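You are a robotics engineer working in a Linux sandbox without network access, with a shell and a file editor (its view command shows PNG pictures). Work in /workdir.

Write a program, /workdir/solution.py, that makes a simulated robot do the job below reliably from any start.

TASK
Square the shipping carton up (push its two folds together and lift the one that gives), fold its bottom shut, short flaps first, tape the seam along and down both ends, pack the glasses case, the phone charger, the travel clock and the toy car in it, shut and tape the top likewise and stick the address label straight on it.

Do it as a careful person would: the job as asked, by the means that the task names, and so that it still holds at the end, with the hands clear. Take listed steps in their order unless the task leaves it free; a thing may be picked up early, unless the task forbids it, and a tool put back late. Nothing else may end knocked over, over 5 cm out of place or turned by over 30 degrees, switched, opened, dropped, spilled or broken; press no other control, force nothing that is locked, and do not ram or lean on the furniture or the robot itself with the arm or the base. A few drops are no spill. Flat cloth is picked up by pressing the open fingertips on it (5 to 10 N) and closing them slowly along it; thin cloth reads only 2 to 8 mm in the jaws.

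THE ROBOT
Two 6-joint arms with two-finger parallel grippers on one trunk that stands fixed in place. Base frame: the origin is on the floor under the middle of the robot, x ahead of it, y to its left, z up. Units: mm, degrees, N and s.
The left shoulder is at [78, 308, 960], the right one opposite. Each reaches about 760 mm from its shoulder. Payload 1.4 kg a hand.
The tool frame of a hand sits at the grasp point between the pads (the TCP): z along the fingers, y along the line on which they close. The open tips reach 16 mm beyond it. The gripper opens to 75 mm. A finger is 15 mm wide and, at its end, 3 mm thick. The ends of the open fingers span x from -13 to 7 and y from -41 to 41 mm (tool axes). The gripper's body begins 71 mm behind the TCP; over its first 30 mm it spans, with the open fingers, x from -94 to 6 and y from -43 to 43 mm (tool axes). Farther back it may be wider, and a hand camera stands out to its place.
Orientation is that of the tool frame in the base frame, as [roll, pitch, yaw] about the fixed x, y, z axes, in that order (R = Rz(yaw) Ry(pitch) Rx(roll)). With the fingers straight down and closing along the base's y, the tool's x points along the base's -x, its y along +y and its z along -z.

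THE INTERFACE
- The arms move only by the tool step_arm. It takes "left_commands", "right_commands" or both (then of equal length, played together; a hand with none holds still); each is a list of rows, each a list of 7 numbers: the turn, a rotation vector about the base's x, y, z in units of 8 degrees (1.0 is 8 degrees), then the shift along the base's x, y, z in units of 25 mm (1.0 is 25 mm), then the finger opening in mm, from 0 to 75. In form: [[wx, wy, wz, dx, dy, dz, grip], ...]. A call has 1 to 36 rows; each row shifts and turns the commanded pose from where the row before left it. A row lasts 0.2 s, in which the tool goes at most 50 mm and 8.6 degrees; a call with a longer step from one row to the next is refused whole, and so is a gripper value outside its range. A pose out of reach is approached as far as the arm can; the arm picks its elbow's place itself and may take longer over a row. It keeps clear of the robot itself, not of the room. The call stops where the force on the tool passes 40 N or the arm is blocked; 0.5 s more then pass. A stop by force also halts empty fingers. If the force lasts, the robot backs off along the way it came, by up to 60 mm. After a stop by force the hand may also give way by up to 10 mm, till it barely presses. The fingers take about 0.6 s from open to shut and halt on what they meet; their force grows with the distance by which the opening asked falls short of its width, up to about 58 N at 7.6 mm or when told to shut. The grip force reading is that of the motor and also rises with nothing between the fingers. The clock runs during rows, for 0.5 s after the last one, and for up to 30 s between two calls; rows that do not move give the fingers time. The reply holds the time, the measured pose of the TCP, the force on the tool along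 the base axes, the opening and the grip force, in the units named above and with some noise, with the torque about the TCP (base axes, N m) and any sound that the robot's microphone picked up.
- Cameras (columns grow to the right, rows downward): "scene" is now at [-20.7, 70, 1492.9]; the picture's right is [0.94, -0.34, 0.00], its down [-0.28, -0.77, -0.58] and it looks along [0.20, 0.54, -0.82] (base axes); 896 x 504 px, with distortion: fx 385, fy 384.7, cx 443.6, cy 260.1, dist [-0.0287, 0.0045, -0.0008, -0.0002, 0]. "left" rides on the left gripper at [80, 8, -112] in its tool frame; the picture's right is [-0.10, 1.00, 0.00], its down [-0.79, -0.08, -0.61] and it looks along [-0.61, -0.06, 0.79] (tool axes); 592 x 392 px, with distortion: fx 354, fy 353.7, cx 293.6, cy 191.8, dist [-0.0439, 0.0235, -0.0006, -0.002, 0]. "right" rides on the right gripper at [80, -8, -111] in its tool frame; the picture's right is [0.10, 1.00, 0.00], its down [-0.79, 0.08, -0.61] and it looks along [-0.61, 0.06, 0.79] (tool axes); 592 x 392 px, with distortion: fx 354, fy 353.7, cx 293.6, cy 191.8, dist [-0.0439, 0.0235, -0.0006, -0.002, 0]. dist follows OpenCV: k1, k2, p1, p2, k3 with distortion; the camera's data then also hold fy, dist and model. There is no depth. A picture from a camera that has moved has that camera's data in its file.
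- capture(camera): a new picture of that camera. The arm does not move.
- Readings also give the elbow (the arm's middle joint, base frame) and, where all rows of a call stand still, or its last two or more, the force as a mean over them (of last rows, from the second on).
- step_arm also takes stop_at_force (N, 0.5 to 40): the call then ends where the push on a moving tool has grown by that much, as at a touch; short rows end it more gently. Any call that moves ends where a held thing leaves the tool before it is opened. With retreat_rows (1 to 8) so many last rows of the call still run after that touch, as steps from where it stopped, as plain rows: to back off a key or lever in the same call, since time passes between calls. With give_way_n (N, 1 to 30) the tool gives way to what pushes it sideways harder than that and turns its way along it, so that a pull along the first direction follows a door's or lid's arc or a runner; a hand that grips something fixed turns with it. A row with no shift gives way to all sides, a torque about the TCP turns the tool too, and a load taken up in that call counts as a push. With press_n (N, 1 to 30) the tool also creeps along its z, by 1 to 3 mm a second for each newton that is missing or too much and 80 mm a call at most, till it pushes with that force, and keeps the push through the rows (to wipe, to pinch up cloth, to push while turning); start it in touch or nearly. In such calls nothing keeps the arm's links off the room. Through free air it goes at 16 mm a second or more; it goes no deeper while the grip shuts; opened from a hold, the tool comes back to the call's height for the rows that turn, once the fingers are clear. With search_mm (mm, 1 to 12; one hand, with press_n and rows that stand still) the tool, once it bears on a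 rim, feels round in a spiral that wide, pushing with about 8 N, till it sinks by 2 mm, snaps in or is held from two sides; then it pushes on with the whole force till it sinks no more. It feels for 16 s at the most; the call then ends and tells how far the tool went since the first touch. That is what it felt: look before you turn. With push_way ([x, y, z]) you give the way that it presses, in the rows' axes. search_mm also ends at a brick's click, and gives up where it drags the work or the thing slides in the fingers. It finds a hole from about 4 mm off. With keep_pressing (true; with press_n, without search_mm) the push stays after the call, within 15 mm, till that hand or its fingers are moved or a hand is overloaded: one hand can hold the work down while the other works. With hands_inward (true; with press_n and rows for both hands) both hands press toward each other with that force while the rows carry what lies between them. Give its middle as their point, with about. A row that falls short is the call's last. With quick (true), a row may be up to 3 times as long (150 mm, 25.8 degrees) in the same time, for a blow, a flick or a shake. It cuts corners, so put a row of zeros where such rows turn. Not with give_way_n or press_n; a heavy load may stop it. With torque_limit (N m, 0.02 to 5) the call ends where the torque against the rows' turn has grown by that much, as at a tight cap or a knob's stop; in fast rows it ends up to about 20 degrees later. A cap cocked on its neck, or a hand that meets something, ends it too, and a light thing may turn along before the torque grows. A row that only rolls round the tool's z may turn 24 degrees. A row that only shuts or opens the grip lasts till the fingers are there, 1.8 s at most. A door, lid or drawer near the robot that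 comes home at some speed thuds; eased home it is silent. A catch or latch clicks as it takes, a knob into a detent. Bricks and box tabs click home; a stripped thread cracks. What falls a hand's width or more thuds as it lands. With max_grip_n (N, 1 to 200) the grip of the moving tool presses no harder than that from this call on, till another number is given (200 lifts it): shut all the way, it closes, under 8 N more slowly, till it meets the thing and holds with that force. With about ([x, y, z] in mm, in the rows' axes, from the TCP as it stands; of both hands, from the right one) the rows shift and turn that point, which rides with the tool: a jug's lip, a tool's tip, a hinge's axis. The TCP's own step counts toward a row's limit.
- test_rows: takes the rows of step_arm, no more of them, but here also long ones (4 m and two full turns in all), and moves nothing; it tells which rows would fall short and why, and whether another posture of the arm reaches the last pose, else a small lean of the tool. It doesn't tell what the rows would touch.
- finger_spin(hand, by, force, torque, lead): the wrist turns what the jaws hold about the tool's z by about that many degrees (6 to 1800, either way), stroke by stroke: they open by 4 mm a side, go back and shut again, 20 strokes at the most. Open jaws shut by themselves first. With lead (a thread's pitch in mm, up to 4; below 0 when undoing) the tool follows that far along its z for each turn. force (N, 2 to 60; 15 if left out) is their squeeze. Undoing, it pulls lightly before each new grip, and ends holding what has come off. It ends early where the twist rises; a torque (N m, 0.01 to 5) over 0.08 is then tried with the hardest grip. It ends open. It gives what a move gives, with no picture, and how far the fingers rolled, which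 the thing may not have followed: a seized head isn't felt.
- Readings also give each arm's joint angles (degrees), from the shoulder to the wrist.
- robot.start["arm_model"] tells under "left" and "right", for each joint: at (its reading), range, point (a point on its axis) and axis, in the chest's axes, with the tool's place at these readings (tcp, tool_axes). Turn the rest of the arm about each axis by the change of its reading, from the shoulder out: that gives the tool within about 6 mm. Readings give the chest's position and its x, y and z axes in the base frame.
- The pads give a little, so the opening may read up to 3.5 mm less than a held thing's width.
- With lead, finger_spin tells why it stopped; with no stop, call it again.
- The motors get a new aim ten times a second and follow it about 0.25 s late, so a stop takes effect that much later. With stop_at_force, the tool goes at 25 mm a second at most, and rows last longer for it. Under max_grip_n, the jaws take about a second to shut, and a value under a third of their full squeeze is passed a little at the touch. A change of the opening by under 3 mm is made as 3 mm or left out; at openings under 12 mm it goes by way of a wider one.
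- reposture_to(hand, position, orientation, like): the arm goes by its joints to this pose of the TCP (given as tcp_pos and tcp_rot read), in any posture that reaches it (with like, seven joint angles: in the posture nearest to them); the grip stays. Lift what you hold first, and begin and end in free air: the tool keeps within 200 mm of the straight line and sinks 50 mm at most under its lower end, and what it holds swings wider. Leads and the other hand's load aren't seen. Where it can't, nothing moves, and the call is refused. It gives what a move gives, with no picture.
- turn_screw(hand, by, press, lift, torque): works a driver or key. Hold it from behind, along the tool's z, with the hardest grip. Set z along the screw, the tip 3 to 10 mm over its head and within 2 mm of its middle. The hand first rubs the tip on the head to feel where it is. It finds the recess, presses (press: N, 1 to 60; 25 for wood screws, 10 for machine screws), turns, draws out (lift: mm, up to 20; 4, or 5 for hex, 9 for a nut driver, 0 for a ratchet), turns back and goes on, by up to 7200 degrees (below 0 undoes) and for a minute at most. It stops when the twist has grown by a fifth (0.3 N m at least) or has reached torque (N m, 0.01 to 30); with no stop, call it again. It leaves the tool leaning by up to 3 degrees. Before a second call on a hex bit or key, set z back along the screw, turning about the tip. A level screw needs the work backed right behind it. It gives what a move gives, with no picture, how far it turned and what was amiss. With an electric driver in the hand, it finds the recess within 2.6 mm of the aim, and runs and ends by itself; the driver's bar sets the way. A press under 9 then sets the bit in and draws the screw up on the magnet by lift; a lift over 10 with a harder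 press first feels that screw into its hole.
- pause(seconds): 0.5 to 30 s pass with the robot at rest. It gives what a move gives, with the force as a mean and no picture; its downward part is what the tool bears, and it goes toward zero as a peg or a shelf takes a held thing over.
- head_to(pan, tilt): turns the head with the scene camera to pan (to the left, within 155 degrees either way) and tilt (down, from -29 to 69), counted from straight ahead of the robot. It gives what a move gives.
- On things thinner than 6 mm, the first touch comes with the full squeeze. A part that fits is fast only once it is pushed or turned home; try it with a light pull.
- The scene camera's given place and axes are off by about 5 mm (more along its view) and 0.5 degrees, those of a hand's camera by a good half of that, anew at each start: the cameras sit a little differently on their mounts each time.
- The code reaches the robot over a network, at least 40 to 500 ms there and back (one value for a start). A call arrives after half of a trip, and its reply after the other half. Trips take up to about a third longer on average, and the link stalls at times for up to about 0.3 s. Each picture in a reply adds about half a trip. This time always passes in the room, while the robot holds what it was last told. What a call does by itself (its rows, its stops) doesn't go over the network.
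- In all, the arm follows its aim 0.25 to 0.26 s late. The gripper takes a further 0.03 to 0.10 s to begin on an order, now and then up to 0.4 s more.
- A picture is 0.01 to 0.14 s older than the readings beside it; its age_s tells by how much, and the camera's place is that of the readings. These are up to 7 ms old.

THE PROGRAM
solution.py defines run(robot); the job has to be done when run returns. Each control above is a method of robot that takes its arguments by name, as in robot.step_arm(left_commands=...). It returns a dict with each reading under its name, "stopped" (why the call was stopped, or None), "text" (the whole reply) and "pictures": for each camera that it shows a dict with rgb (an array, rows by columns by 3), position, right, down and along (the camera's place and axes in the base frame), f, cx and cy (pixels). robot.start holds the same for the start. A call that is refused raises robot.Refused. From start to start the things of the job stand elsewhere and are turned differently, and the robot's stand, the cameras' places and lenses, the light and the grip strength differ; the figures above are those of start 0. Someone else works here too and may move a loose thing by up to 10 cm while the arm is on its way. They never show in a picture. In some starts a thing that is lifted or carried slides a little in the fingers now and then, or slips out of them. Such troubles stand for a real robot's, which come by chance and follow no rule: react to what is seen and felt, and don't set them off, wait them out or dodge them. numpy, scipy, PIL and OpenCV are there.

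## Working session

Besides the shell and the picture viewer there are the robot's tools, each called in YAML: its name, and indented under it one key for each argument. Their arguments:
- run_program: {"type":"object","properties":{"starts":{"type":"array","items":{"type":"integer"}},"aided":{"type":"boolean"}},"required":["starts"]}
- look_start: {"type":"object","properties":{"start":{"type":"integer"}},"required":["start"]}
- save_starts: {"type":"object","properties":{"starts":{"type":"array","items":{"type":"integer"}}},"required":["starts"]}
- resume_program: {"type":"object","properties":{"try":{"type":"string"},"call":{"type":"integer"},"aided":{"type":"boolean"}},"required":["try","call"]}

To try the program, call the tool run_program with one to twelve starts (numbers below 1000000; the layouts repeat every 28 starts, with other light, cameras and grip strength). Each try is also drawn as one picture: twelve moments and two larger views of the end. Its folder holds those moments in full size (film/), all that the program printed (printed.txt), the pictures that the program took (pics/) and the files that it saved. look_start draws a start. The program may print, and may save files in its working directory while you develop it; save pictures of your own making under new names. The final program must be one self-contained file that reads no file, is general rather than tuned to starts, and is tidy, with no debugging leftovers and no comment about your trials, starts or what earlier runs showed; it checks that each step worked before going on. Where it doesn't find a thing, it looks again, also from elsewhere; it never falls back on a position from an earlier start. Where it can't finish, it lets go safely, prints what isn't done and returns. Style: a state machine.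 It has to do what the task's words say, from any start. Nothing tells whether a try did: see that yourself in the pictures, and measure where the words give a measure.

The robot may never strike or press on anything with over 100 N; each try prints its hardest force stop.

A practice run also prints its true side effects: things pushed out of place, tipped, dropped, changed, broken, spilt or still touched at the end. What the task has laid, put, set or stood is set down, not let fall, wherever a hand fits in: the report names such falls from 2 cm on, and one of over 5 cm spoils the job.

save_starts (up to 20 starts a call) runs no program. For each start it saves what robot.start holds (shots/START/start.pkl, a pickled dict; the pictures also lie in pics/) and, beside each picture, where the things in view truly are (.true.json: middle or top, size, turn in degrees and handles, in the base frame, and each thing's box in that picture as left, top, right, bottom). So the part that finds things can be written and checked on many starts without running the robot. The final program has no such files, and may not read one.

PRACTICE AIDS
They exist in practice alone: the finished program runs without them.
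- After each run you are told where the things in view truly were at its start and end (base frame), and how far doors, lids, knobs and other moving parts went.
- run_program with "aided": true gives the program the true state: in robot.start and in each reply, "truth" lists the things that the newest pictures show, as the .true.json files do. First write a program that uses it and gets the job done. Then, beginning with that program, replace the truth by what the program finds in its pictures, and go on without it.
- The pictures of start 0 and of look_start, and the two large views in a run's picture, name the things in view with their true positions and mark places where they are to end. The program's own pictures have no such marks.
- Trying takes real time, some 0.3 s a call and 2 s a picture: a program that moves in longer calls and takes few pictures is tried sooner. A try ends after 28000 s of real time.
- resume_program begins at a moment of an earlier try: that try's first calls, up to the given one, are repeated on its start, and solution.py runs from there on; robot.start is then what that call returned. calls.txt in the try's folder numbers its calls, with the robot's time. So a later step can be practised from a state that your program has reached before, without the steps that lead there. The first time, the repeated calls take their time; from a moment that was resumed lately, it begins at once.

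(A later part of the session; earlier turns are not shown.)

View /tmp/m.png

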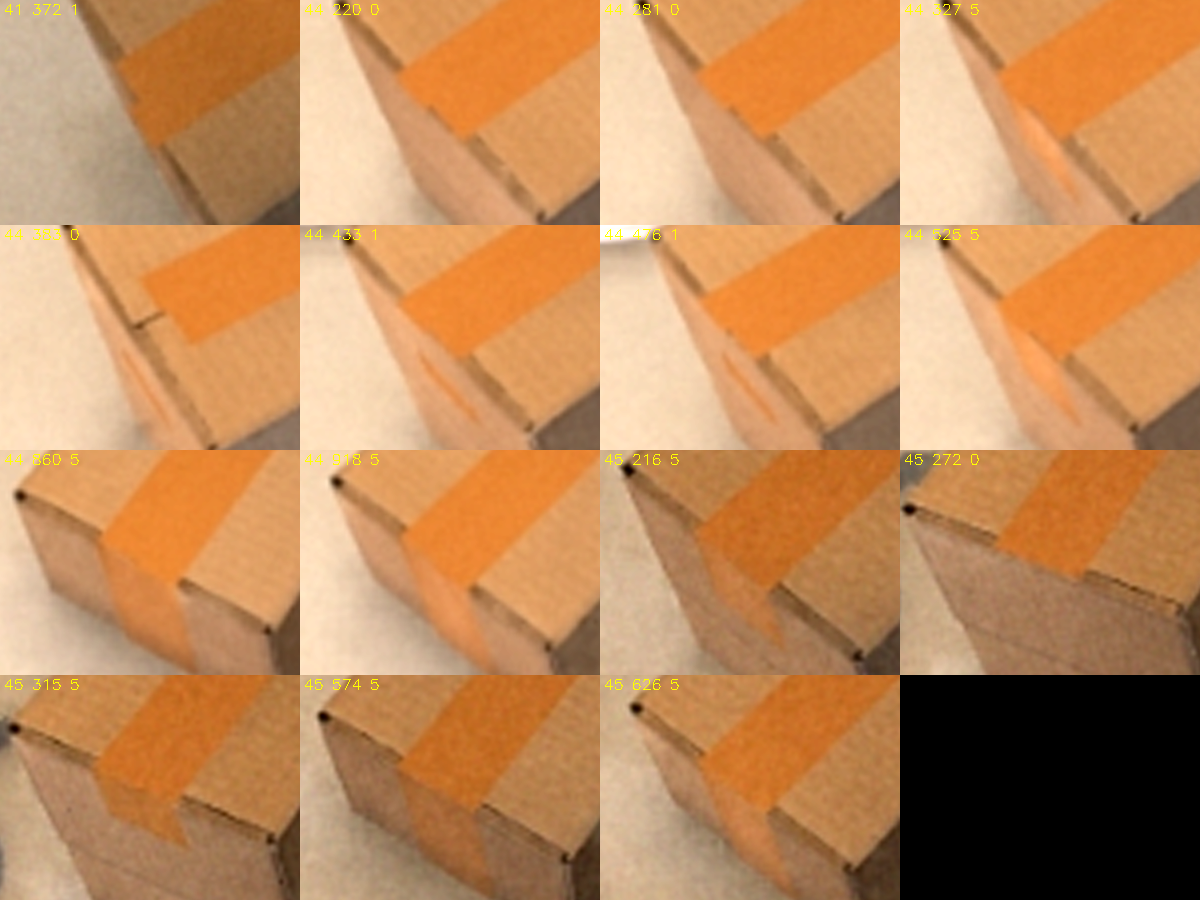

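```bash
cd /workdir && for s in 44 45 43 49; do echo "--- $s"; awk '/^== /{p=($2=="tape")} p' runs/091_start$s/log.txt | grep -E "^==|handle|plan l.* r |[0-9] tape|  tape|>>" | sed 's/heard: //; s/ t [0-9.]* cpu.*//' | cut -c1-135 | tr '\n' '|' | sed 's/== tape/\n/g; s/  */ /g' | cut -c1-620; done
```

```text
--- 44

 178| plan l 20/10 [28 45 1] r 25/23 [40 26 0]| handle 6.2| plan l 25/25 [48] r 25/24 [ 73 20 105 158]| handle 6.2| plan l 25/25 [48] r 25/24 [ 73 20 105 158]|205 tape r 1,-4,-4 p14 w0 kbf=53 C=383,41,866/-46/90 G[ 0. -1. 2.]|206 tape l -1,3,0 p0 w22 kbf=53 C=383,41,866/-46/90 G[-1. -0. 2.]| >> 210 rip, rip, rip, rip| >> 211 snap| >> 212 rip|212 tape l 1,3,1 p0 w22 r -1,-2,-4 p0 w0 C=381,40,866/-47/90 G[ 1. -1. 4.]| >> 214 snap| tape ##########| tape .....|
 224| handle 7.3| >> 239 stopped in row 6 (left hand): the held thing left the tool; the commanded pose is now the measured one|
 245| handle 6.0| plan l 25/25 [48] r 25/23 [ 76 20 106 157]| handle 6.1| plan l 25/25 [48] r 25/23 [ 76 20 106 157]|264 tape r 1,-7,-4 p14 w0 C=383,41,866/-47/90 G[1. 1. 2.]|265 tape l -2,2,-3 p0 w22 C=383,41,866/-47/90 G[ 0. -1. 3.]| >> 270 rip, rip, rip, rip| >> 271 rip| >> 272 rip|272 tape l 2,1,1 p0 w22 r 0,-3,-4 p0 w0 C=382,40,866/-47/90 G[ 2. -1. 3.]| >> 274 snap| tape ##########| tape .....|
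 285| handle 6.2| plan l 25/25 [48] r 25/23 [ 76 20 106 157]| handle 6.2| plan l 25/25 [48] r 25/23 [ 76 20 106 157]|310 tape r 0,-8,-4 p14 w0 C=383,41,866/-47/90 G[ 0. -3. 1.]|311 tape l 3,-3,4 p0 w22 C=383,41,866/-47/90 G[ 0. -3. 2.]| >> 316 rip, rip, rip, rip| >> 317 rip, rip, snap|318 tape l -4,5,-6 p0 w22 r -1,-3,-7 p0 w0 C=383,42,866/-48/90 G[ 1. -2. 3.]| tape ##########| tape #####|
 327| plan l 23/18 [ 39 -44 0] r 23/17 [ 34 -45 0]| plan l 25/21 [ 37 -38 0] r 25/22 [ 39 -38 0]| handle 7.6| plan l 19/19 [48] r 25/23 [ 79 19 94 150]| handle 8.5| plan l 17/17 [48] r 25/23 [ 73 22 101 149]|366 tape r -3,-6,-4 p14 w0 C=510,142,866/130/90 G[ 13. -10. -13.]|367 tape l 1,-1,8 p0 w22 C=510,142,866/130/90 G[ 12. -10. -12.]| >> 372 rip, rip, rip, rip| >> 373 snap, rip, snap|374 tape l -11,10,-15 p0 w22 r 2,-1,-1 p0 w0 C=528,133,866/124/90 G[ 11. -9. -15.]| tape ####################| tape .....|
 387| plan l 25/19 [ 31 -45 0] r 25/25 [45 0 0]| handle 6.0| plan l 23/23 [48] r 25/21 [ 72 33 87 156]| handle 6.1| plan l 23/23 [48] r 25/21 [ 72 33 87 156]|417 tape r -4,-4,-5 p14 w0 ktf=-4 C=556,190,866/134/90 G[ 0. -2. 1.]|418 tape l -2,1,-3 p0 w22 ktf=-4 C=556,190,866/134/90 G[-0. -1. 1.]| >> 423 rip, rip, rip, rip| >> 424 snap| >> 425 rip|425 tape l 1,1,7 p0 w22 r -1,1,-6 p0 w0 C=556,187,866/134/90 G[-0. 1. 2.]| >> 427 snap| tape ####################| tape #....|
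 437| handle 5.7| plan l 25/25 [48] r 25/21 [ 72 33 87 156]| handle 5.8| plan l 25/25 [48] r 25/21 [ 72 33 87 156]|459 tape r -2,-5,-4 p14 w0 ktf=-4 C=559,190,866/134/90 G[0. 1. 1.]|460 tape l 0,0,4 p0 w22 ktf=-4 C=559,190,866/134/90 G[1. 1. 2.]| >> 465 rip, rip, rip, rip| >> 466 snap|467 tape l -3,0,0 p0 w22 r 3,0,-4 p0 w0 C=565,185,866/131/90 G[1. 2. 1.]| tape ####################| tape #....|
 480| plan l 25/23 [34 20 0] r 25/24 [43 19 0]| handle 5.7| plan l 23/23 [48] r 25/21 [ 72 34 92 173]| handle 5.6| plan l 23/23 [48] r 25/21 [ 72 34 92 173]|509 tape r -3,-7,-3 p14 w0 ktf=-4 C=545,187,866/137/90 G[-1. -1. 2.]|510 tape l -1,0,1 p0 w22 ktf=-4 C=545,187,866/137/90 G[-0. -1. 3.]| >> 515 rip, rip, rip, rip| >> 516 rip, snap|517 tape l 1,1,2 p0 w22 r 3,-3,-5 p0 w0 C=551,184,866/135/90 G[-0. 2. 3.]| tape ####################| tape #####|
 741| plan l 19/16 [ 52 -32 0] r 25/23 [56 0 0]| plan l 20/17 [ 52 -32 0] r 25/24 [56 -2 0]| plan l 20/17 [ 52 -32 0] r 25/24 [56 3 0]| plan l 19/17 [ 52 -32 0] r 25/24 [56 0 0]| plan l 20/17 [ 52 -32 0] r 25/24 [56 3 0]| handle 5.8|
 802| plan l 20/17 [ 53 -32 0] r 25/24 [56 0 0]| plan l 20/17 [ 53 -32 0] r 25/24 [56 0 0]| plan l 20/17 [ 53 -32 0] r 25/24 [56 0 0]| handle 5.4| plan l 12/12 [48] r 25/23 [ 74 27 79 162]| handle 5.6| plan l 12/12 [48] r 25/22 [ 73 27 87 148]|846 tape r -1,-5,-4 p14 w0 ktf=53 C=441,23,792/153/90 G[ 1. -1. 2.]|847 tape l 0,-1,4 p0 w22 ktf=53 C=441,23,792/153/90 G[ 1. -1. 2.]| >> 850 rip, rip, rip, rip| >> 851 rip, snap|852 tape l -3,0,1 p0 w22 r 2,-4,3 p0 w0 C=443,20,792/151/90 G[2. 0. 3.]| tape ##########| tape #####|
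 860| plan l 25/22 [44 42 0] r 7/2 [28 29 0]| plan l 21/13 [28 45 0] r 25/22 [40 37 0]| handle 6.0| plan l 25/25 [48] r 25/23 [ 75 25 85 148]| handle 6.0| plan l 25/25 [48] r 25/23 [ 75 25 85 148]|903 tape r -8,-9,-4 p14 w0 C=524,174,792/-37/90 G[-0. -3. 2.]|904 tape l 0,1,0 p0 w22 C=524,174,792/-37/90 G[ 1. -3. 2.]| >> 906 rip, rip, rip, rip| >> 907 rip, snap, rip, snap|908 tape l -4,0,-3 p0 w22 r -3,-3,-6 p0 w0 C=526,173,792/-37/90 G[ 1. -3. 3.]| tape ####################| tape #####|
--- 45

 167| plan l 25/24 [46 20 0] r 20/12 [28 45 0]| handle 6.7| plan l 25/25 [48] r 25/23 [ 79 17 110 165]| handle 8.9| plan l 25/25 [48] r 25/23 [ 76 16 105 147]|200 tape r 1,-1,-6 p14 w0 kbf=53 C=383,-83,866/-51/90 G[ 1. -5. -1.]|201 tape l 0,2,3 p0 w22 kbf=53 C=383,-83,866/-51/90 G[ 3. -3. -1.]| >> 206 rip, rip, rip, rip| >> 207 rip, rip, snap|208 tape l -1,-2,5 p0 w22 r 1,-1,-5 p0 w0 C=382,-83,866/-53/90 G[ 1. -3. -0.]| tape ##########| tape #####|
 216| plan l 20/13 [29 45 0] r 24/22 [34 19 0]| plan l 25/22 [ 40 -39 0] r 25/23 [ 42 -31 0]| handle 7.0| plan l 25/25 [48] r 25/21 [ 76 30 75 146]| handle 6.9| plan l 25/25 [48] r 25/21 [ 76 30 75 146]|257 tape r -8,-4,-6 p14 w0 C=568,80,866/145/90 G[ 0. -8. -2.]|258 tape l 4,-4,7 p0 w22 C=568,81,866/145/90 G[ 0. -7. -0.]| >> 263 rip, rip, rip, rip| >> 264 snap|265 tape l -2,0,-2 p0 w22 r -1,-2,-12 p0 w0 C=577,75,866/144/90 G[ 3. -8. -4.]| tape ####################| tape .....|
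 276| handle 6.8| plan l 25/25 [48] r 25/21 [ 75 31 77 150]| handle 6.7| plan l 25/25 [48] r 25/21 [ 75 31 77 150]|300 tape r -9,-5,-6 p14 w0 C=579,78,866/144/90 G[ 1. -7. -3.]|301 tape l 1,-3,6 p0 w22 C=579,78,866/144/90 G[ 1. -6. -1.]| >> 306 rip, rip, rip, rip| >> 307 rip, snap|308 tape l 0,-1,1 p0 w22 r 0,-3,-10 p0 w0 C=595,71,866/140/90 G[ 2. -4. -1.]| tape ####################| tape #####|
 491| plan l 16/12 [ 50 -42 0] r 25/23 [57 -3 0]| plan l 17/13 [ 51 -44 0] r 25/23 [57 -2 0]| handle 6.9| >> 527 stopped in row 7 (left hand): the held thing left the tool; the commanded pose is now the measured one|
 533| handle 6.5| plan l 21/21 [48] r 25/24 [ 72 16 109 152]| handle 6.5| plan l 21/21 [48] r 25/24 [ 72 16 109 152]|559 tape r 0,-2,-6 p14 w0 ktf=52 C=411,-113,792/135/90 G[-1. -5. -2.]|560 tape l 0,-3,6 p0 w22 ktf=52 C=411,-113,792/135/90 G[ 0. -5. -0.]| >> 565 rip, rip, rip, rip| >> 566 rip, snap, rip, snap|567 tape l -2,0,0 p0 w22 r 0,-2,-3 p0 w0 C=414,-114,792/135/90 G[ 3. -8. -5.]| tape ##########| tape #####|
 574| plan l 25/22 [ 44 -41 0] r 25/18 [ 30 -45 0]| plan l 25/22 [ 39 -34 0] r 25/22 [ 38 -39 0]| handle 7.2| plan l 23/23 [48] r 25/23 [ 75 17 107 152]| handle 7.1| plan l 23/23 [48] r 25/23 [ 75 17 107 152]|612 tape r -4,-7,-6 p14 w0 C=541,44,792/-51/90 G[ 0. -5. -2.]|613 tape l -3,3,-3 p0 w22 C=541,44,792/-51/90 G[ 1. -5. -1.]| >> 616 rip, rip, rip, rip, rip| >> 617 rip, snap, rip, snap|618 tape l 0,-1,-1 p0 w22 r 0,-2,-5 p0 w0 C=542,44,792/-51/90 G[-0. -5. -1.]| tape ####################| tape #####|
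--- 43

 211| plan l 20/12 [28 45 1] r 25/24 [45 19 0]| handle 7.9| plan l 23/23 [48] r 25/20 [ 74 35 81 140]| handle 8.0| plan l 23/23 [48] r 25/20 [ 74 35 81 140]|241 tape r -1,1,-4 p14 w0 kbf=53 ktf=4 C=423,134,866/-32/90 G[-8. -2. 3.]|242 tape l -2,0,5 p0 w22 kbf=53 ktf=4 C=423,134,866/-32/90 G[-7. -2. 3.]|249 tape l 3,6,5 p0 w22 r 0,2,-1 p0 w0 kbf=45 fbf=59 C=426,135,866/-30/90 G[-8. -2. 5.]|
 262| plan l 25/20 [28 32 0] r 25/23 [36 23 0]| handle 7.2| plan l 25/25 [48] r 25/21 [ 73 31 89 135]| handle 7.2| plan l 25/25 [48] r 25/21 [ 73 31 89 135]|294 tape r -2,-2,-3 p14 w0 kbf=45 ktf=3 C=436,78,866/-36/90 G[-5. -2. 2.]|295 tape l 3,1,10 p0 w22 kbf=45 ktf=3 C=436,78,866/-36/90 G[-4. -1. 2.]| >> 300 rip, rip, rip, rip| >> 301 rip, rip, snap|302 tape l 0,1,-2 p0 w22 r 3,-1,3 p0 w0 C=437,78,866/-41/90 G[-4. -0. 3.]| tape ##########| tape #####|
 312| plan l 25/20 [35 45 0] r 23/19 [41 45 0]| plan l 25/22 [ 37 -36 0] r 25/18 [ 30 -45 0]| handle 7.5| plan l 22/22 [48] r 25/22 [ 73 29 92 155]| handle 7.5| plan l 22/22 [48] r 25/22 [ 73 29 92 155]|351 tape r -4,-6,-2 p14 w0 ktf=-3 C=537,186,866/133/90 G[-5. -2. -0.]|352 tape l 2,-2,5 p0 w22 ktf=-3 C=537,186,866/133/90 G[-4. -2. 1.]| >> 354 rip, rip, rip, rip| >> 355 rip, snap|356 tape l 2,4,0 p0 w22 r 1,-1,-3 p0 w0 C=543,181,866/130/90 G[-5. 0. 0.]| tape ####################| tape #####|
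 608| plan l 14/9 [ 29 -30 0] r 25/24 [55 0 0]| handle 7.8| plan l 25/25 [48] r 25/22 [ 73 27 87 148]| handle 7.9| plan l 25/25 [48] r 25/22 [ 73 27 87 148]|638 tape r -4,-6,-2 p14 w0 ktf=53 C=435,57,792/145/90 G[-4. -2. 1.]|639 tape l -2,0,-1 p0 w22 ktf=53 C=435,57,792/145/90 G[-4. -2. 1.]| >> 644 rip, rip, rip, rip| >> 645 rip, snap, rip, snap, rip, snap, rip, snap|646 tape l -1,-2,2 p0 w22 r 0,-4,-5 p0 w0 C=438,58,792/144/90 G[-4. -3. 2.]| tape ##########| tape #####|
 656| plan l 20/15 [39 45 0] r 10/5 [28 30 0]| plan l 25/22 [33 28 0] r 25/21 [34 37 0]| handle 7.4| plan l 25/25 [48] r 25/22 [ 75 30 78 146]| handle 7.3| plan l 25/25 [48] r 25/22 [ 75 30 78 146]|696 tape r -10,-8,-2 p14 w0 C=555,170,792/-36/90 G[-4. -1. 1.]|697 tape l 0,-3,4 p0 w22 C=555,170,792/-36/90 G[-3. -1. 3.]| >> 700 rip, rip, rip, rip| >> 701 rip, snap|702 tape l -1,0,-1 p0 w22 r 1,-2,-2 p0 w0 C=557,170,792/-36/90 G[-3. -1. 3.]| tape ####################| tape #####|
--- 49

 179| handle 5.7| plan l 14/14 [48] r 25/24 [ 76 16 109 154]| handle 5.9| plan l 14/14 [48] r 25/24 [ 76 16 109 154]|199 tape r 1,-2,-4 p14 w0 kbf=53 C=362,16,866/-50/90 G[-2. -3. 2.]|200 tape l 0,1,6 p0 w22 kbf=53 C=362,16,866/-50/90 G[-1. -2. 4.]| >> 205 rip, rip, rip, rip| >> 207 rip|207 tape l 0,2,-1 p0 w22 r 0,-1,-5 p0 w0 C=358,14,866/-51/90 G[ 0. -0. 5.]| >> 209 snap| tape ##########| tape ..###|
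 215| plan l 20/11 [29 45 1] r 25/21 [37 44 0]| plan l 25/19 [ 32 -45 0] r 25/23 [ 46 -34 0]| handle 5.8| plan l 25/25 [48] r 25/22 [ 73 30 85 153]| handle 7.5| plan l 25/25 [48] r 25/22 [ 77 30 87 150]|255 tape r -4,-5,-5 p14 w0 C=571,113,866/135/90 G[ 1. -5. 2.]|256 tape l 2,-1,8 p0 w22 C=571,113,866/135/90 G[ 2. -4. 2.]| >> 261 rip, rip, rip, rip| >> 262 rip, snap|263 tape l -1,3,0 p0 w22 r 3,-1,-4 p0 w0 C=574,110,866/134/90 G[ 2. -2. 3.]| tape ####################| tape #####|
 469| plan l 18/15 [ 50 -34 0] r 25/23 [57 -2 0]| handle 5.9| plan l 20/20 [48] r 25/18 [ 85 43 72 189]| handle 6.1| plan l 20/20 [48] r 25/18 [ 85 43 72 189]|495 tape r -4,-5,-4 p14 w0 ktf=53 rw=88 C=480,64,792/156/90 G[-0. -8. 2.]|496 tape l 2,-2,6 p0 w22 ktf=53 rw=88 C=480,64,792/156/90 G[ 0. -8. 3.]| >> 498 rip, rip, rip, rip| >> 499 rip, snap|500 tape l -6,-2,-7 p0 w22 r 2,-1,-7 p0 w0 rw=88 C=485,66,792/154/90 G[ 2. -4. 4.]| >> 502 stopped in row 20 (left hand): the held thing left the tool; the commanded pose is now the measured one|
 508| handle 5.5| plan l 25/25 [49] r 25/19 [ 75 38 65 150]| handle 5.4| plan l 25/25 [48] r 25/18 [ 81 43 70 197]|531 tape r -13,-10,-3 p14 w0 rw=88 C=485,66,792/154/90 G[ 0. -5. 4.]|532 tape l 2,-2,2 p0 w22 rw=88 C=485,66,792/154/90 G[ 0. -7. 4.]| >> 537 rip, rip, rip, rip| >> 538 rip, snap|539 tape l -3,-1,-1 p0 w22 r 0,-5,-9 p0 w0 rw=88 C=497,69,792/152/90 G[ 2. -3. 6.]| tape ##########| tape #####|
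 547| plan l 25/23 [46 32 0] r 13/7 [28 31 -1]| plan l 25/23 [41 28 0] r 25/21 [39 37 0]| handle 6.3| plan l 25/25 [48] r 25/23 [ 75 25 85 148]| handle 6.3| plan l 25/25 [48] r 25/23 [ 75 25 85 148]|588 tape r -9,-9,-5 p14 w0 C=562,119,792/-42/90 G[-1. -8. 1.]|589 tape l -1,1,0 p0 w22 C=562,119,792/-42/90 G[ 0. -8. 1.]| >> 591 rip, rip, rip, rip| >> 592 rip, snap, rip, snap, rip, snap|593 tape l 0,0,-2 p0 w22 r 1,-2,-6 p0 w0 C=564,119,792/-42/90 G[ 1. -4. 3.]| tape ####################| tape #####|
```

```bash
cd /workdir && sed -n '/^@dataclass/,$p' src/b_arms.py | sed -n '1,400p' | awk '/^def find_route/{skip=1} /^class Body/{skip=0} !skip'
```

```text
@dataclass
class Aim:
    """Where a point of the tool is to be, and with what force it is to push there; near is what it works on."""
    point: np.ndarray
    R: np.ndarray
    at: np.ndarray = field(default_factory=NONE.copy)
    push: np.ndarray = field(default_factory=NONE.copy)
    grip: float = None
    near: Blocks = field(default_factory=Blocks)
    brace: np.ndarray = field(default_factory=NONE.copy)             # a further push that the work does not yield to

    @property
    def tcp(self):
        return self.point - times(self.R, self.at)

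    @property
    def wrench(self):
        return wrench_of(self.push + self.brace, times(self.R, self.at))

    def by(self, shift=NONE, **changes):
        return replace(self, point=self.point + shift, **changes)

    def holding(self, blocks):
        """Balls along the edges of what the tool takes here, in its axes."""
        return carried(blocks.balls(15), -self.tcp @ self.R, self.R.T)


@dataclass
class Load:
    """What a hand carries, in the tool's axes; the thing as it lay, and the aims above and at that place."""
    weight: float = 0.0
    centre: np.ndarray = field(default_factory=NONE.copy)
    balls: np.ndarray = field(default_factory=lambda: np.zeros((0, 4)))
    thing: object = None
    way_back: tuple = ()

    def wrench(self, R):
        return wrench_of(Z * self.weight, R @ self.centre)


class Arm:
    """One arm's state, and the rows that bring its soft joints to an aim."""

    def __init__(self, hand, reply):
        self.hand = hand
        self.nominal = self.chain = Chain(hand)
        self.lag = np.zeros(6)
        self.load, self.free_bias = Load(), np.zeros(6)
        self.read(reply)
        self.grip = min(75, round(self.width))
        self.forget()

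    def read(self, reply):
        R = Rotation.from_euler('xyz', reply[self.hand + '_tcp_rot'], degrees=True).as_matrix()
        self.reading = (vec(*reply[self.hand + '_tcp_pos']), R)
        self.q = self.nominal.joints(*self.reading) - self.lag
        self.force = vec(*reply[self.hand + '_force'])
        self.width = reply[self.hand + '_width']

    def here(self, at=NONE):
        p, R = self.chain.pose(self.q)
        return Aim(p + R @ at, R, at)

    def joints(self, aim):
        return self.chain.joints(aim.tcp, aim.R)

    def posture(self, q):
        return Aim(*self.chain.pose(q))

    def balls(self, q, grip=None, load=None):
        balls, load = self.chain.balls(q, max(self.width, self.grip) if grip is None else grip), load or self.load
        if len(load.balls):
            balls = np.concatenate([balls, carried(load.balls, *self.chain.pose(q))], axis=-2)
        return balls

    def forget(self):
        """After a stop the robot commands about the pose that the tool has got to."""
        self.adrift = True
        self.aim = self.here()
        self.way = np.zeros(6)
        self.bias = np.zeros(6)
        self.command = self.nominal.pose(self.q + self.lag + self.give(self.q, self.load.wrench(self.aim.R)))

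    def take_up(self, load):
        self.load, self.free_bias = load, self.bias

    def let_go(self):
        self.load, self.bias = Load(), self.free_bias

    def give(self, q, wrench):
        """How far the joints yield when the tool exerts a wrench."""
        if not wrench.any():
            return np.zeros(6)
        return np.degrees(times(self.chain.jacobian(q), wrench) / 1000 / STIFFNESS)

    def rows_needed(self, aim, step, turn):
        return max(norm(aim.tcp - self.aim.tcp) / step, norm(rotvec(aim.R @ self.aim.R.T)) / turn,
                   norm(aim.push - self.aim.push) / 2.5, 1 if aim.grip is None else 1 + abs(aim.grip - self.grip) // 7)

    def rows_to(self, aim, count):
        old, old_grip, rows = self.aim, self.grip, []
        begin, swing = old.tcp + old.R @ aim.at, rotvec(aim.R @ old.R.T)
        last = self.joints(old)
        for s in np.arange(1, count + 1) / count:
            R = from_rotvec(swing * s) @ old.R
            q = self.chain.joints(begin + (aim.point - begin) * s - R @ aim.at, R)
            self.way = np.clip(self.way + (q - last) / 0.15, -1, 1)
            self.lag = np.clip(self.lag + q - last, -LASH, LASH)
            if aim.grip is not None:
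                self.grip = old_grip + (aim.grip - old_grip) * s
            wrench = old.wrench + (aim.wrench - old.wrench) * s
            wanted = q + self.lag + self.bias + SLACK * self.way + self.give(q, wrench + self.load.wrench(R))
            rows.append(self.row_to(*self.nominal.pose(np.clip(wanted, Q_LOW, Q_HIGH))))
            last = q
        self.aim = replace(aim, grip=None)
        return rows

    def row_to(self, p, R):
        shift, swing = p - self.command[0], rotvec(R @ self.command[1].T)
        share = min(1.0, 49 / max(norm(shift), 1e-9), 8.5 / max(norm(swing), 1e-9))
        self.command = (self.command[0] + shift * share, from_rotvec(swing * share) @ self.command[1])
        return [float(value) for value in (*swing * share / 8, *shift * share / 25, np.clip(self.grip, 0, 75))]

    def take_back(self, rows):
        """Strike rows that were not run from the command."""
        p, R = self.command
        for row in rows[::-1]:
            p, R = p - 25 * vec(*row[3:6]), from_rotvec(-8 * vec(*row[:3])) @ R
        self.forget()
        self.command = p, R

    def correct(self):
        """Shift the command by what the joints have missed, and by their slack where they must turn back."""
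        miss = self.joints(self.aim) - self.q
        way = np.sign(miss) * (abs(miss) > 0.06)
        self.bias = np.clip(self.bias + miss * abs(way), -2.0, 2.0)
        self.way = np.where(way * self.way < 0, 0.5 * way, self.way)

    def miss(self):
        return self.here(self.aim.at).point - self.aim.point

    def lack(self):
        """How far the tool has stayed behind in the way that it pushes."""
        return -dot(self.miss(), self.aim.push) / max(norm(self.aim.push), 1e-9)

    def is_there(self, tolerance):
        return max(norm(self.miss()), norm(rotvec(self.aim.R @ self.here().R.T))) < tolerance


def joint_room(q):
    """By how much the joint nearest to its end stays clear of it."""
    return np.minimum(q - Q_LOW, Q_HIGH - q).min(axis=-1)


def joint_line(a, b, step):
    return np.linspace(a, b, max(2, math.ceil(abs(b - a).max() / step) + 1))


class Body:
    """Both arms."""

    def __init__(self, robot):
        self.robot = robot
        self.arms = {hand: Arm(hand, robot.start) for hand in HANDS}
        self.left, self.right = self.arms.values()
        self.heard = ''

    def take(self, reply):
        for arm in self.arms.values():
            arm.read(reply)
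        self.heard += ' '.join(line for line in reply['text'].split('\n') if 'heard' in line)
        return reply

    def move(self, left=None, right=None, step=30.0, turn=6.0, rest=0, **options):
        """Lead the hands through their aims, in time with each other; tell why the robot stopped, if it did."""
        paths = {self.arms[hand]: [path] if isinstance(path, Aim) else list(path)
                 for hand, path in zip(HANDS, (left, right)) if path}
        rows = {arm: [] for arm in paths}
        for arm in paths:
            if arm.adrift:
                self.restate(arm)
        for k in range(max(map(len, paths.values()))):
            aims = {arm: path[min(k, len(path) - 1)] for arm, path in paths.items()}
            count = math.ceil(max(arm.rows_needed(aim, step, turn) for arm, aim in aims.items()))
            for arm, aim in aims.items():
                rows[arm] += arm.rows_to(aim, count)
        for arm in rows:
            rows[arm] += [arm.row_to(*arm.command)] * rest
        for k in range(0, len(rows[arm]), 36):
            stopped = self.send({arm: rows[arm][k:] for arm in rows}, options)
            if stopped:
                return stopped
        return None

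    def restate(self, arm):
        """Tell the robot a hand's pose outright, since rows only add to whatever it commands."""
        p, R = arm.command
        with suppress(self.robot.Refused):
            self.take(self.robot.reposture_to(hand=arm.hand, position=p.tolist(), like=np.insert(arm.q, 2, 0).tolist(),
                                              orientation=Rotation.from_matrix(R).as_euler('xyz', True).tolist()))
            arm.adrift = False

    def send(self, rows, options):
        """Run as many rows as one call takes. A stop resets both commands, a row out of reach only its own hand's."""
        reply = self.take(self.robot.step_arm(**{arm.hand + '_commands': rows[arm][:36] for arm in rows}, **options))
        short = dict(re.findall(r'(left|right) hand out of reach[^:]*: row (\d+)', reply['text']))
        for hand, arm in self.arms.items():
            if reply['stopped'] or hand in short:
                arm.forget()
            elif short:
                arm.take_back(rows.get(arm, [])[min(map(int, short.values())):])
        return reply['stopped'] or short and 'out of reach'

    def go(self, **move):
        """A move that must not be stopped."""
        stopped = self.move(**move)
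        if stopped:
            raise Setback(f'the arm was stopped ({stopped})')

    def settle(self, *hands, tolerance=1.2):
        """Bring hands that are in free air exactly to their aims."""
        for _ in range(4):
            astray = [self.arms[hand] for hand in hands if not self.arms[hand].is_there(tolerance)]
            if not astray:
                return
            for arm in astray:
                arm.correct()
            self.go(**{arm.hand: arm.aim for arm in astray})

    def reach(self, tolerance=1.2, step=30.0, **paths):
        self.go(step=step, **paths)
        self.settle(*paths, tolerance=tolerance)

    def insist(self, **paths):
        """Lead hands against something that yields; each pushes the harder, the more it stays behind."""
        more = dict.fromkeys(paths, 0.0)
        for aims in zip(*paths.values()):
            for _ in range(4):
                self.go(step=7, turn=4, **{hand: aim.by(push=aim.push * (1 + more[hand] / max(norm(aim.push), 3)))
                                           for hand, aim in zip(paths, aims)})
                lacks = {hand: self.arms[hand].lack() for hand in paths}
                more = {hand: np.clip(more[hand] + np.clip(lack / 6, -1.5, 1.5), -2, 7) * bool(lack)
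                        for hand, lack in lacks.items()}
                if max(lacks.values()) < 6:
                    break
            if max(lacks.values()) > 20:
                raise Setback('the card does not yield')

    def feel(self, way, **aims):
        """Press lightly on a surface at each aim; tell by how much it lies off the aim."""
        self.go(step=5, **{hand: aim.by(way * 2, push=way * 4) for hand, aim in aims.items()})
        return {hand: way * dot(self.arms[hand].here(aim.at).point - aim.point, way) for hand, aim in aims.items()}

    def set_grip(self, force=200, **openings):
        for hand, opening in openings.items():
            self.arms[hand].grip = opening
        self.move(rest=2, max_grip_n=force, **{hand: self.arms[hand].aim for hand in openings})

    def set_down(self, hand):
        """Lower what a hand holds till it rests on something, and let go."""
        arm = self.arms[hand]
        height = TABLE.gaps(arm.balls(arm.q)).min()
        self.move(step=5, stop_at_force=8, **{hand: arm.here().by(Z * -height)})
        arm.let_go()
        self.set_grip(**{hand: 75})

    def clearance(self, obstacles, **postures):
        """For each ball of the arms at these postures, its distance from the obstacles and from the other arm."""
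        balls = {hand: arm.balls(postures.get(hand, arm.q)) for hand, arm in self.arms.items()}
        return np.concatenate([np.minimum((obstacles + TABLE).gaps(balls[hand]),
                                          gaps_between(balls[hand], balls[OTHER[hand]])) for hand in postures], axis=-1)

    def route(self, obstacles, margin, **goals):
        """A free way for one hand, or a straight and free one for both, as their postures; None if there is none."""
        starts = {hand: self.arms[hand].joints(self.arms[hand].aim) for hand in goals}
        ends = {hand: self.arms[hand].joints(goal) for hand, goal in goals.items()}
        start, end = (np.concatenate(list(postures.values())) for postures in (starts, ends))
        at_start, at_end = self.clearance(obstacles, **starts), self.clearance(obstacles, **ends)

        def clearance(postures):
            return self.clearance(obstacles, **dict(zip(goals, np.hsplit(postures, len(goals)))))

        def is_free(a, b):
            line = joint_line(a, b, 2.0)
            wanted = np.minimum(at_start + 0.5 * norm(line - start)[:, None], at_end + 0.5 * norm(line - end)[:, None])
            return bool((clearance(line) > np.minimum(wanted - 3, margin)).all())

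        if is_free(start, end):
            return [start, end]
        return find_route(start, end, is_free, clearance) if len(goals) == 1 else None

    def follow(self, route, **goals):
        line = np.vstack([joint_line(a, b, 0.3) for a, b in zip(route, route[1:])])
        lines = dict(zip(goals, np.hsplit(line, len(goals))))
        poses = [self.arms[hand].chain.pose(lines[hand]) for hand in goals]
        rows = np.max([np.maximum(norm(np.diff(p, axis=0)) / 40, norm(rotvec(R[1:] @ R[:-1].transpose(0, 2, 1))) / 7.2)
                       for p, R in poses], axis=0).cumsum()
        marks = np.searchsorted(rows, np.arange(0.5, rows[-1] - 0.3))
        self.go(step=48, turn=8.4, **{hand: [*map(self.arms[hand].posture, lines[hand][marks]), goal.by(grip=None)]
                                      for hand, goal in goals.items()})

    def travel(self, obstacles, **goals):
        """Take hands to their goals through free air: together if the straight way is free, else one by one."""
        def gap_to_other(hand):
            arm, other = self.arms[hand], self.arms[OTHER[hand]]
            return gaps_between(arm.balls(arm.joints(goals[hand])), other.balls(other.q)).min()

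        singles = [{hand: goals[hand]} for hand in sorted(goals, key=gap_to_other)[::-1] if gap_to_other(hand) > 0]
        for margin, movers in itertools.product((22, 8, 0), [goals] * (len(goals) - 1) + singles):
            route = self.route(obstacles, margin, **movers)
            if route:
                self.follow(route, **movers)
                for hand in goals.keys() - movers.keys():
                    self.travel(obstacles, **{hand: goals[hand]})
                return
        raise Setback('the arm has no free way')

    def back_off(self, obstacles):
        """End all pushing, and draw each hand that is near something straight away from it."""
        for hand, arm in self.arms.items():
            here = arm.here()
            now = self.clearance(obstacles, **{hand: arm.q})
            ways = np.vstack([Z, -here.R[:, 2], unit(np.random.default_rng(0).normal(size=(80, 3)))])
            shifts = ways[:, None] * np.arange(6, 61, 6)[:, None] * (now.min() < 25)
            q = arm.joints(here.by(shifts))
            gaps = self.clearance(obstacles, **{hand: q})
            nearer = np.minimum(gaps - np.minimum(now, 15), 0).min(axis=(1, 2))
            merit = np.minimum(gaps[:, -1], 40).mean(axis=1) + 2 * nearer + 5 * np.minimum(joint_room(q[:, -1]), 0)
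            self.move(step=10, **{hand: [here, here.by(shifts[merit.argmax(), -1])]})
```

```bash
cd /workdir && grep -B3 -A7 "held thing left" runs/091_start{44,45,49,41,43,51}/log.txt | sed 's/runs.091_start//; s/.log.txt.//; s/the commanded pose.*//; s/SETBACK the arm was stopped.*//' | cut -c1-150 | grep -v "seen\|plan\|found"; cat src/c_plan.py
```

```text
44232 take l -2,-1,-1 p0 w60  C=381,40,866/-47/90
44237 set_ l 0,-1,0 p0 w22  C=381,40,866/-47/90
44  handle 7.3
44  >> 239 stopped in row 6 (left hand): the held thing left the tool; 
44239 take l 0,0,0 p0 w0  C=381,40,866/-47/90 G[ -2.  -9. -60.]
44
44== recover 239 t 591.2 cpu 149.4
44241 back l 1,1,0 p0 w0  C=381,40,866/-47/90
44243 back r 0,1,0 p0 w0  C=381,40,866/-47/90
44== tape 245 t 599.7 cpu 149.8
--
44594 pack r 0,-2,3 p0 w50  C=340,15,792/164/90
44599 set_ r -3,1,-1 p0 w30  C=340,15,792/164/90
44600 pack r 0,2,3 p0 w30  C=340,15,792/164/90 car=458,-258,763/-82/0
44  >> 601 stopped in row 1 (right hand): the held thing left the tool; 
44
44== recover 601 t 1504.1 cpu 302.7
44603 back l 0,0,0 p0 w40  C=340,15,792/164/90
44605 back r -2,1,1 p0 w0  C=340,15,792/164/90
44== pack 607 t 1512.5 cpu 303.0
--
45523 take l 1,0,2 p0 w60 ktf=53 ftf=46 ltf=87 rtf=88 C=411,-113,792/135/90
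45525 set_ l 0,1,0 p0 w22 ktf=53 ftf=46 ltf=87 rtf=88 C=411,-113,792/135/90
45  handle 6.9
45  >> 527 stopped in row 7 (left hand): the held thing left the tool; 
45527 take l 0,0,0 p0 w0 ktf=53 ftf=46 ltf=87 rtf=88 C=411,-113,792/135/90 G[-26. -10. -80.]
45
45== recover 527 t 1254.8 cpu 305.4
45529 back l 8,-2,10 p0 w0 ktf=53 ftf=46 ltf=87 rtf=88 C=411,-113,792/135/90
45531 back r 0,0,0 p0 w75 ktf=53 ftf=46 ltf=87 rtf=88 C=411,-113,792/135/90
45== tape 533 t 1261.8 cpu 306.7
--
49  >> 498 heard: rip, rip, rip, rip
49  >> 499 heard: rip, snap
49500 tape l -6,-2,-7 p0 w22 r 2,-1,-7 p0 w0 rw=88 C=485,66,792/154/90 G[ 2. -4.  4.]
49  >> 502 stopped in row 20 (left hand): the held thing left the tool; 
49
49== recover 502 t 1252.4 cpu 326.8
49504 back l 6,3,9 p0 w0 rw=88 C=485,66,792/154/90
49506 back r 0,1,0 p0 w0 rw=88 C=485,66,792/154/90
49== tape 508 t 1259.6 cpu 328.3
--
41314 insi l -6,-3,7 p5 w60 r -7,0,8 p5 w60 kbf=86 fbf=32 lbf=112 rbf=112 C=304,-20,866/-68/90
41315 insi l -6,-3,7 p6 w60 r -7,0,8 p6 w60 kbf=86 fbf=32 lbf=112 rbf=112 C=303,-20,866/-68/90
41316 insi l -13,-10,19 p7 w40 r -16,0,20 p8 w40 fbf=34 ftf=7 lbf=120 rbf=122 C=296,-23,866/-68/90
41  >> 317 stopped in row 1 (right hand): the held thing left the tool; 
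41317 insi l 0,0,0 p0 w37 r 0,0,0 p0 w39 fbf=34 ftf=6 lbf=123 rbf=122 C=295,-24,866/-68/90
41
41== recover 317 t 1129.1 cpu 482.7
41319 back l -1,1,-1 p0 w40 fbf=33 ftf=6 lbf=117 rbf=121 C=295,-24,866/-68/90
41321 back r 0,2,-1 p0 w39 kbf=54 fbf=34 lbf=96 rbf=96 C=299,-47,866/-70/90
41== tape 324 t 1144.2 cpu 485.2
--
43441 pack r -4,1,-2 p0 w50  C=428,6,792/172/90
43443 set_ r 6,3,3 p0 w35  C=428,6,792/172/90 car=537,-90,765/96/6
43  >> 444 stopped in row 3 (right hand): the held thing left the tool; 
43444 pack r 0,0,0 p0 w25  C=428,6,792/172/90 car=537,-95,768/96/13
43
43== recover 444 t 1336.3 cpu 329.9
43446 back l 0,0,0 p0 w40  C=428,6,792/172/90
43448 back r 0,-1,-2 p0 w25  C=428,6,792/172/90
43451 put_ r 3,5,22 p0 w25  C=428,6,792/172/90
43452 put_ r 0,-2,-3 p0 w50  C=428,6,792/172/90
43== pack 454 t 1356.4 cpu 330.3
--
51== tip_over 332 t 812.4 cpu 211.3
51  >> 338 stopped in row 14 (left hand): the held thing left the tool; 
51338 perf l 0,0,0 p0 w7 rw=87 C=453,-24,746/116/5
51
51== recover 338 t 825.0 cpu 212.5
51340 back l 0,2,-4 p0 w40 rw=87 C=368,-59,764/120/26
51342 back r 1,0,0 p0 w75 rw=87 C=367,-59,764/120/26
--
51349 pack r -1,1,1 p0 w48 rw=87 C=360,-99,792/146/90 case=278,-450,762/-112/0 charger=227,-342,758/-118/0 clock=193,-410,772/-109/0 car=162,-481,763/
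51353 set_ r 0,0,0 p0 w30 rw=87 C=360,-99,792/146/90 charger=227,-343,759/-118/2
51354 pack r 1,0,1 p0 w30 rw=87 C=360,-99,792/146/90 charger=226,-343,784/-118/2
51  >> 355 stopped in row 8 (right hand): the held thing left the tool; 
51
51== recover 355 t 852.4 cpu 214.5
51357 back l 0,0,0 p0 w40  C=360,-99,792/146/90
51359 back r 0,0,0 p0 w0  C=360,-99,792/146/90
51364 put_ r -2,-1,1 p0 w0 rw=87 C=360,-99,792/146/90
51365 put_ r 0,-1,0 p0 w48 rw=87 C=360,-99,792/146/90
51== pack 367 t 871.0 cpu 214.9
--
51404 pack r -2,2,-1 p0 w50  C=363,-101,792/146/90
51407 set_ r 2,-3,2 p0 w31  C=363,-101,792/146/90 car=166,-481,766/-112/11
51408 pack r 2,-2,1 p0 w30  C=363,-101,792/146/90 car=166,-481,790/-111/17
51  >> 409 stopped in row 6 (right hand): the held thing left the tool; 
51
# ---------------------------------------------------------------- planning

AMPLE, ENOUGH, SCANT = 25.0, 12.0, 6.0           # room: more is no better, it is not worth making more, it barely does
# How much nearer than the forearm each ball may come to the work: the fingertips touch it.
LEEWAY = np.r_[np.repeat((99, 99, 22, 17, 15, 14, 14, 14), 2), [12] * (len(HAND_BALLS) + 2), [0] * 7]
GUARDED = [25, 26, 27, 30, 31, 32]               # the balls of wrist and camera


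class Ways:
    """The paths that a hand may take: a function of some numbers, and the lowest, best and highest of each."""

    def __init__(self, path, *ranges, load=None, fuss=16, room=AMPLE):
        self.path, self.load, self.fuss, self.room = path, load, fuss, np.clip(room, -AMPLE, AMPLE)
        self.low, self.best, self.high = np.array(ranges, float).T

    def draw(self, rng, about, spread):
        reach, count = (self.high - self.low) * spread, min(6 ** len(about), 300)
        low, high = np.maximum(self.low, about - reach), np.minimum(self.high, about + reach)
        return np.vstack([about, rng.uniform(low, high, (count, len(about)))])

    def oddness(self, numbers):
        return self.fuss * (((numbers - self.best) / (self.high - self.low + 1e-9)) ** 2).sum(axis=1)


@dataclass
class Choice:
    """One of a hand's ways, and the room that it leaves to joint limits, obstacles and the other arm."""
    ways: Ways
    numbers: np.ndarray
    room: float = -1e3
    merit: float = -1e3
    balls: np.ndarray = None

    @property
    def aims(self):
        return self.ways.path(*self.numbers)


def choose(arm, ways, numbers, obstacles, other):
    """The best of some ways, given the other arm's balls at each aim of its path."""
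    aims, load = ways.path(*numbers.T[..., None]), ways.load or arm.load
    q = np.stack([np.broadcast_to(arm.joints(aim), (len(numbers), 6)) for aim in aims], axis=1)
    room = np.minimum((q - Q_LOW) * (3, 3, 0.9, 3, 3, 3), (Q_HIGH - q) * 3).min(axis=(1, 2), initial=ways.room)
    if room.max() < -AMPLE:
        return Choice(ways, numbers[room.argmax()], room.max(), room.max())
    kept = np.argsort(-np.minimum(room + AMPLE * (np.arange(len(room)) == 0), 12), kind='stable')[:50]
    wrenches = [np.broadcast_to(aim.wrench + load.wrench(aim.R), (len(numbers), 6)) for aim in aims]
    numbers, q, room = numbers[kept], q[kept], room[kept]
    balls = np.stack([arm.balls(q[:, k], aim.grip, load) for k, aim in enumerate(aims)], axis=1)
    # The robot keeps itself clear of where it is told to be, which under a push is not where it is.
    told = arm.nominal.balls(q + arm.give(q, np.stack(wrenches, axis=1)[kept]), 0)[..., GUARDED, :]
    gaps = [(aim.near + TABLE).gaps(balls[:, k, :len(LEEWAY)]) + LEEWAY for k, aim in enumerate(aims)]
    gaps += [obstacles.gaps(balls) + 5 * (balls[..., 3] < 18), TRUNK.gaps(told)]
    balls = np.concatenate([balls, told], axis=-2)
    if other is not None:
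        gaps.append(gaps_between(balls, other) - 8)
    room = np.min([room, *(gap.reshape(len(room), -1).min(axis=1) for gap in gaps)], axis=0)
    merit = room - ways.oddness(numbers)
    best = merit.argmax()
    return Choice(ways, numbers[best], room[best], merit[best], balls[best])


def plan(body, obstacles, ways, rounds=10):
    """A choice for each hand that has ways; the hands choose in turn, ever nearer to their last choice.

    Of a list of such ways the best is taken.
    """
    if isinstance(ways, list):
        return max((plan(body, obstacles, one, rounds) for one in ways), key=partial(least, measure='merit'))
    rng = np.random.default_rng(0)
    chosen = {hand: Choice(ways[hand], ways[hand].best) for hand in ways}
    for spread, hand in itertools.product((1, 0.5, 0.2, 1, 0.5, 0.3, 0.2, 0.15, 0.1, 0.06)[:rounds], ways):
        idle = body.arms[OTHER[hand]]
        other = chosen[idle.hand].balls if idle.hand in ways else idle.balls(idle.q)
        numbers = ways[hand].draw(rng, chosen[hand].numbers, spread)
        chosen[hand] = choose(body.arms[hand], ways[hand], numbers, obstacles, other)
        if chosen[hand].balls is None:
            return {hand: chosen[hand]}
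    return chosen


def least(chosen, measure='room'):
    return min(getattr(choice, measure) for choice in chosen.values())
```

```bash
cd /workdir; sed -n '/== square_up/,$p' runs/091_start47/log.txt | head -42 | sed 's/the commanded pose.*//' | cut -c1-170
```

```text
== square_up 51 t 77.7 cpu 10.7
  plan l 25/24 [120  -7   8   3 179] r 25/21 [126  -7  14  -1 117]
56 perf l -1,1,-3 p0 w0 r -1,1,-6 p0 w0  C=557,212,742/-102/0
  seen 58 (545 137 -102.0) L c2 [0 0 0 0] -> (545 142 -101.3) L c2 [0 0 0 0] 1.00 err [ 3.  3. -0.] 0.7 
  seen 58 (535 146 -93.4) L c2 [0 0 0 0] -> (545 142 -101.3) L c2 [0 0 0 0] 1.00 err [ 3.  3. -0.] 0.7 
  plan l 17/17 [ 7 46  0] r 25/22 [24  7 59 17 30]
63 feel l -13,4,1 p4 w0 r -8,-4,3 p4 w74  C=557,212,742/-102/0
  feel [-1.0, 1.4]
64 squa r -5,-2,-1 p0 w75  C=557,212,742/-102/0
69 hold l -12,4,-5 p0 w0  C=557,212,742/-102/0
74 hold l -30,6,-6 p0 w0  C=557,212,742/-102/0
  >> 79 stopped in row 4 (left hand): the force on the tool passed its limit at 41 N (the readings are from after the stop); 
79 hold l 0,0,0 p0 w1  C=557,212,742/-102/0
SETBACK the arm was stopped (stopped in row 4 (left hand): the force on the tool passed its limit at 41 N (the readings are from after the stop); 
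== recover 79 t 134.7 cpu 26.5
81 back l -1,0,0 p0 w0  C=557,212,742/-102/0
83 back r 0,0,-3 p0 w75  C=557,212,742/-102/0
  seen 85 (545 142 -101.3) L c2 [0 0 0 0] -> (545 142 -101.3) L c2 [0 0 0 0] 1.00 err [ 3.  3. -0.] 0.7 
== square_up 85 t 144.6 cpu 26.9
  plan l 17/17 [ 7 46  0] r 25/22 [24  7 59 17 30]
89 feel l -15,3,0 p4 w0 r -10,-4,3 p4 w74  C=557,212,742/-102/0
  feel [-2.4, 1.2]
90 squa r -8,-4,-2 p0 w75  C=557,212,742/-102/0
95 hold l -15,3,-5 p0 w0  C=557,212,742/-102/0
100 hold l -32,5,-6 p0 w0  C=557,212,742/-102/0
  >> 102 stopped in row 1 (left hand): the force on the tool passed its limit at 42 N (the readings are from after the stop); 
SETBACK the arm was stopped (stopped in row 1 (left hand): the force on the tool passed its limit at 42 N (the readings are from after the stop); 
== recover 102 t 164.9 cpu 27.7
104 back l 0,-1,1 p0 w0  C=557,212,742/-102/0
106 back r 0,0,-3 p0 w75  C=557,212,742/-102/0
  seen 108 (545 142 -101.3) L c2 [0 0 0 0] -> (545 142 -101.3) L c2 [0 0 0 0] 1.00 err [ 3.  3. -0.] 0.7 
== square_up 108 t 174.8 cpu 28.1
  plan l 17/17 [ 7 46  0] r 25/22 [24  7 59 17 30]
112 feel l -12,3,1 p4 w0 r -7,-4,3 p4 w74  C=557,212,742/-102/0
  feel [-0.9, 1.2]
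113 squa r -6,-3,-2 p0 w75  C=557,212,742/-102/0
118 hold l -12,2,-5 p0 w0  C=557,212,742/-102/0
123 hold l -29,5,-6 p0 w1  C=557,212,742/-102/0
  >> 128 stopped in row 2 (left hand): the force on the tool passed its limit at 42 N (the readings are from after the stop); 
128 hold l 0,0,0 p0 w0  C=557,212,742/-102/0
SETBACK the arm was stopped (stopped in row 2 (left hand): the force on the tool passed its limit at 42 N (the readings are from after the stop); 
== recover 128 t 197.9 cpu 29.0
```

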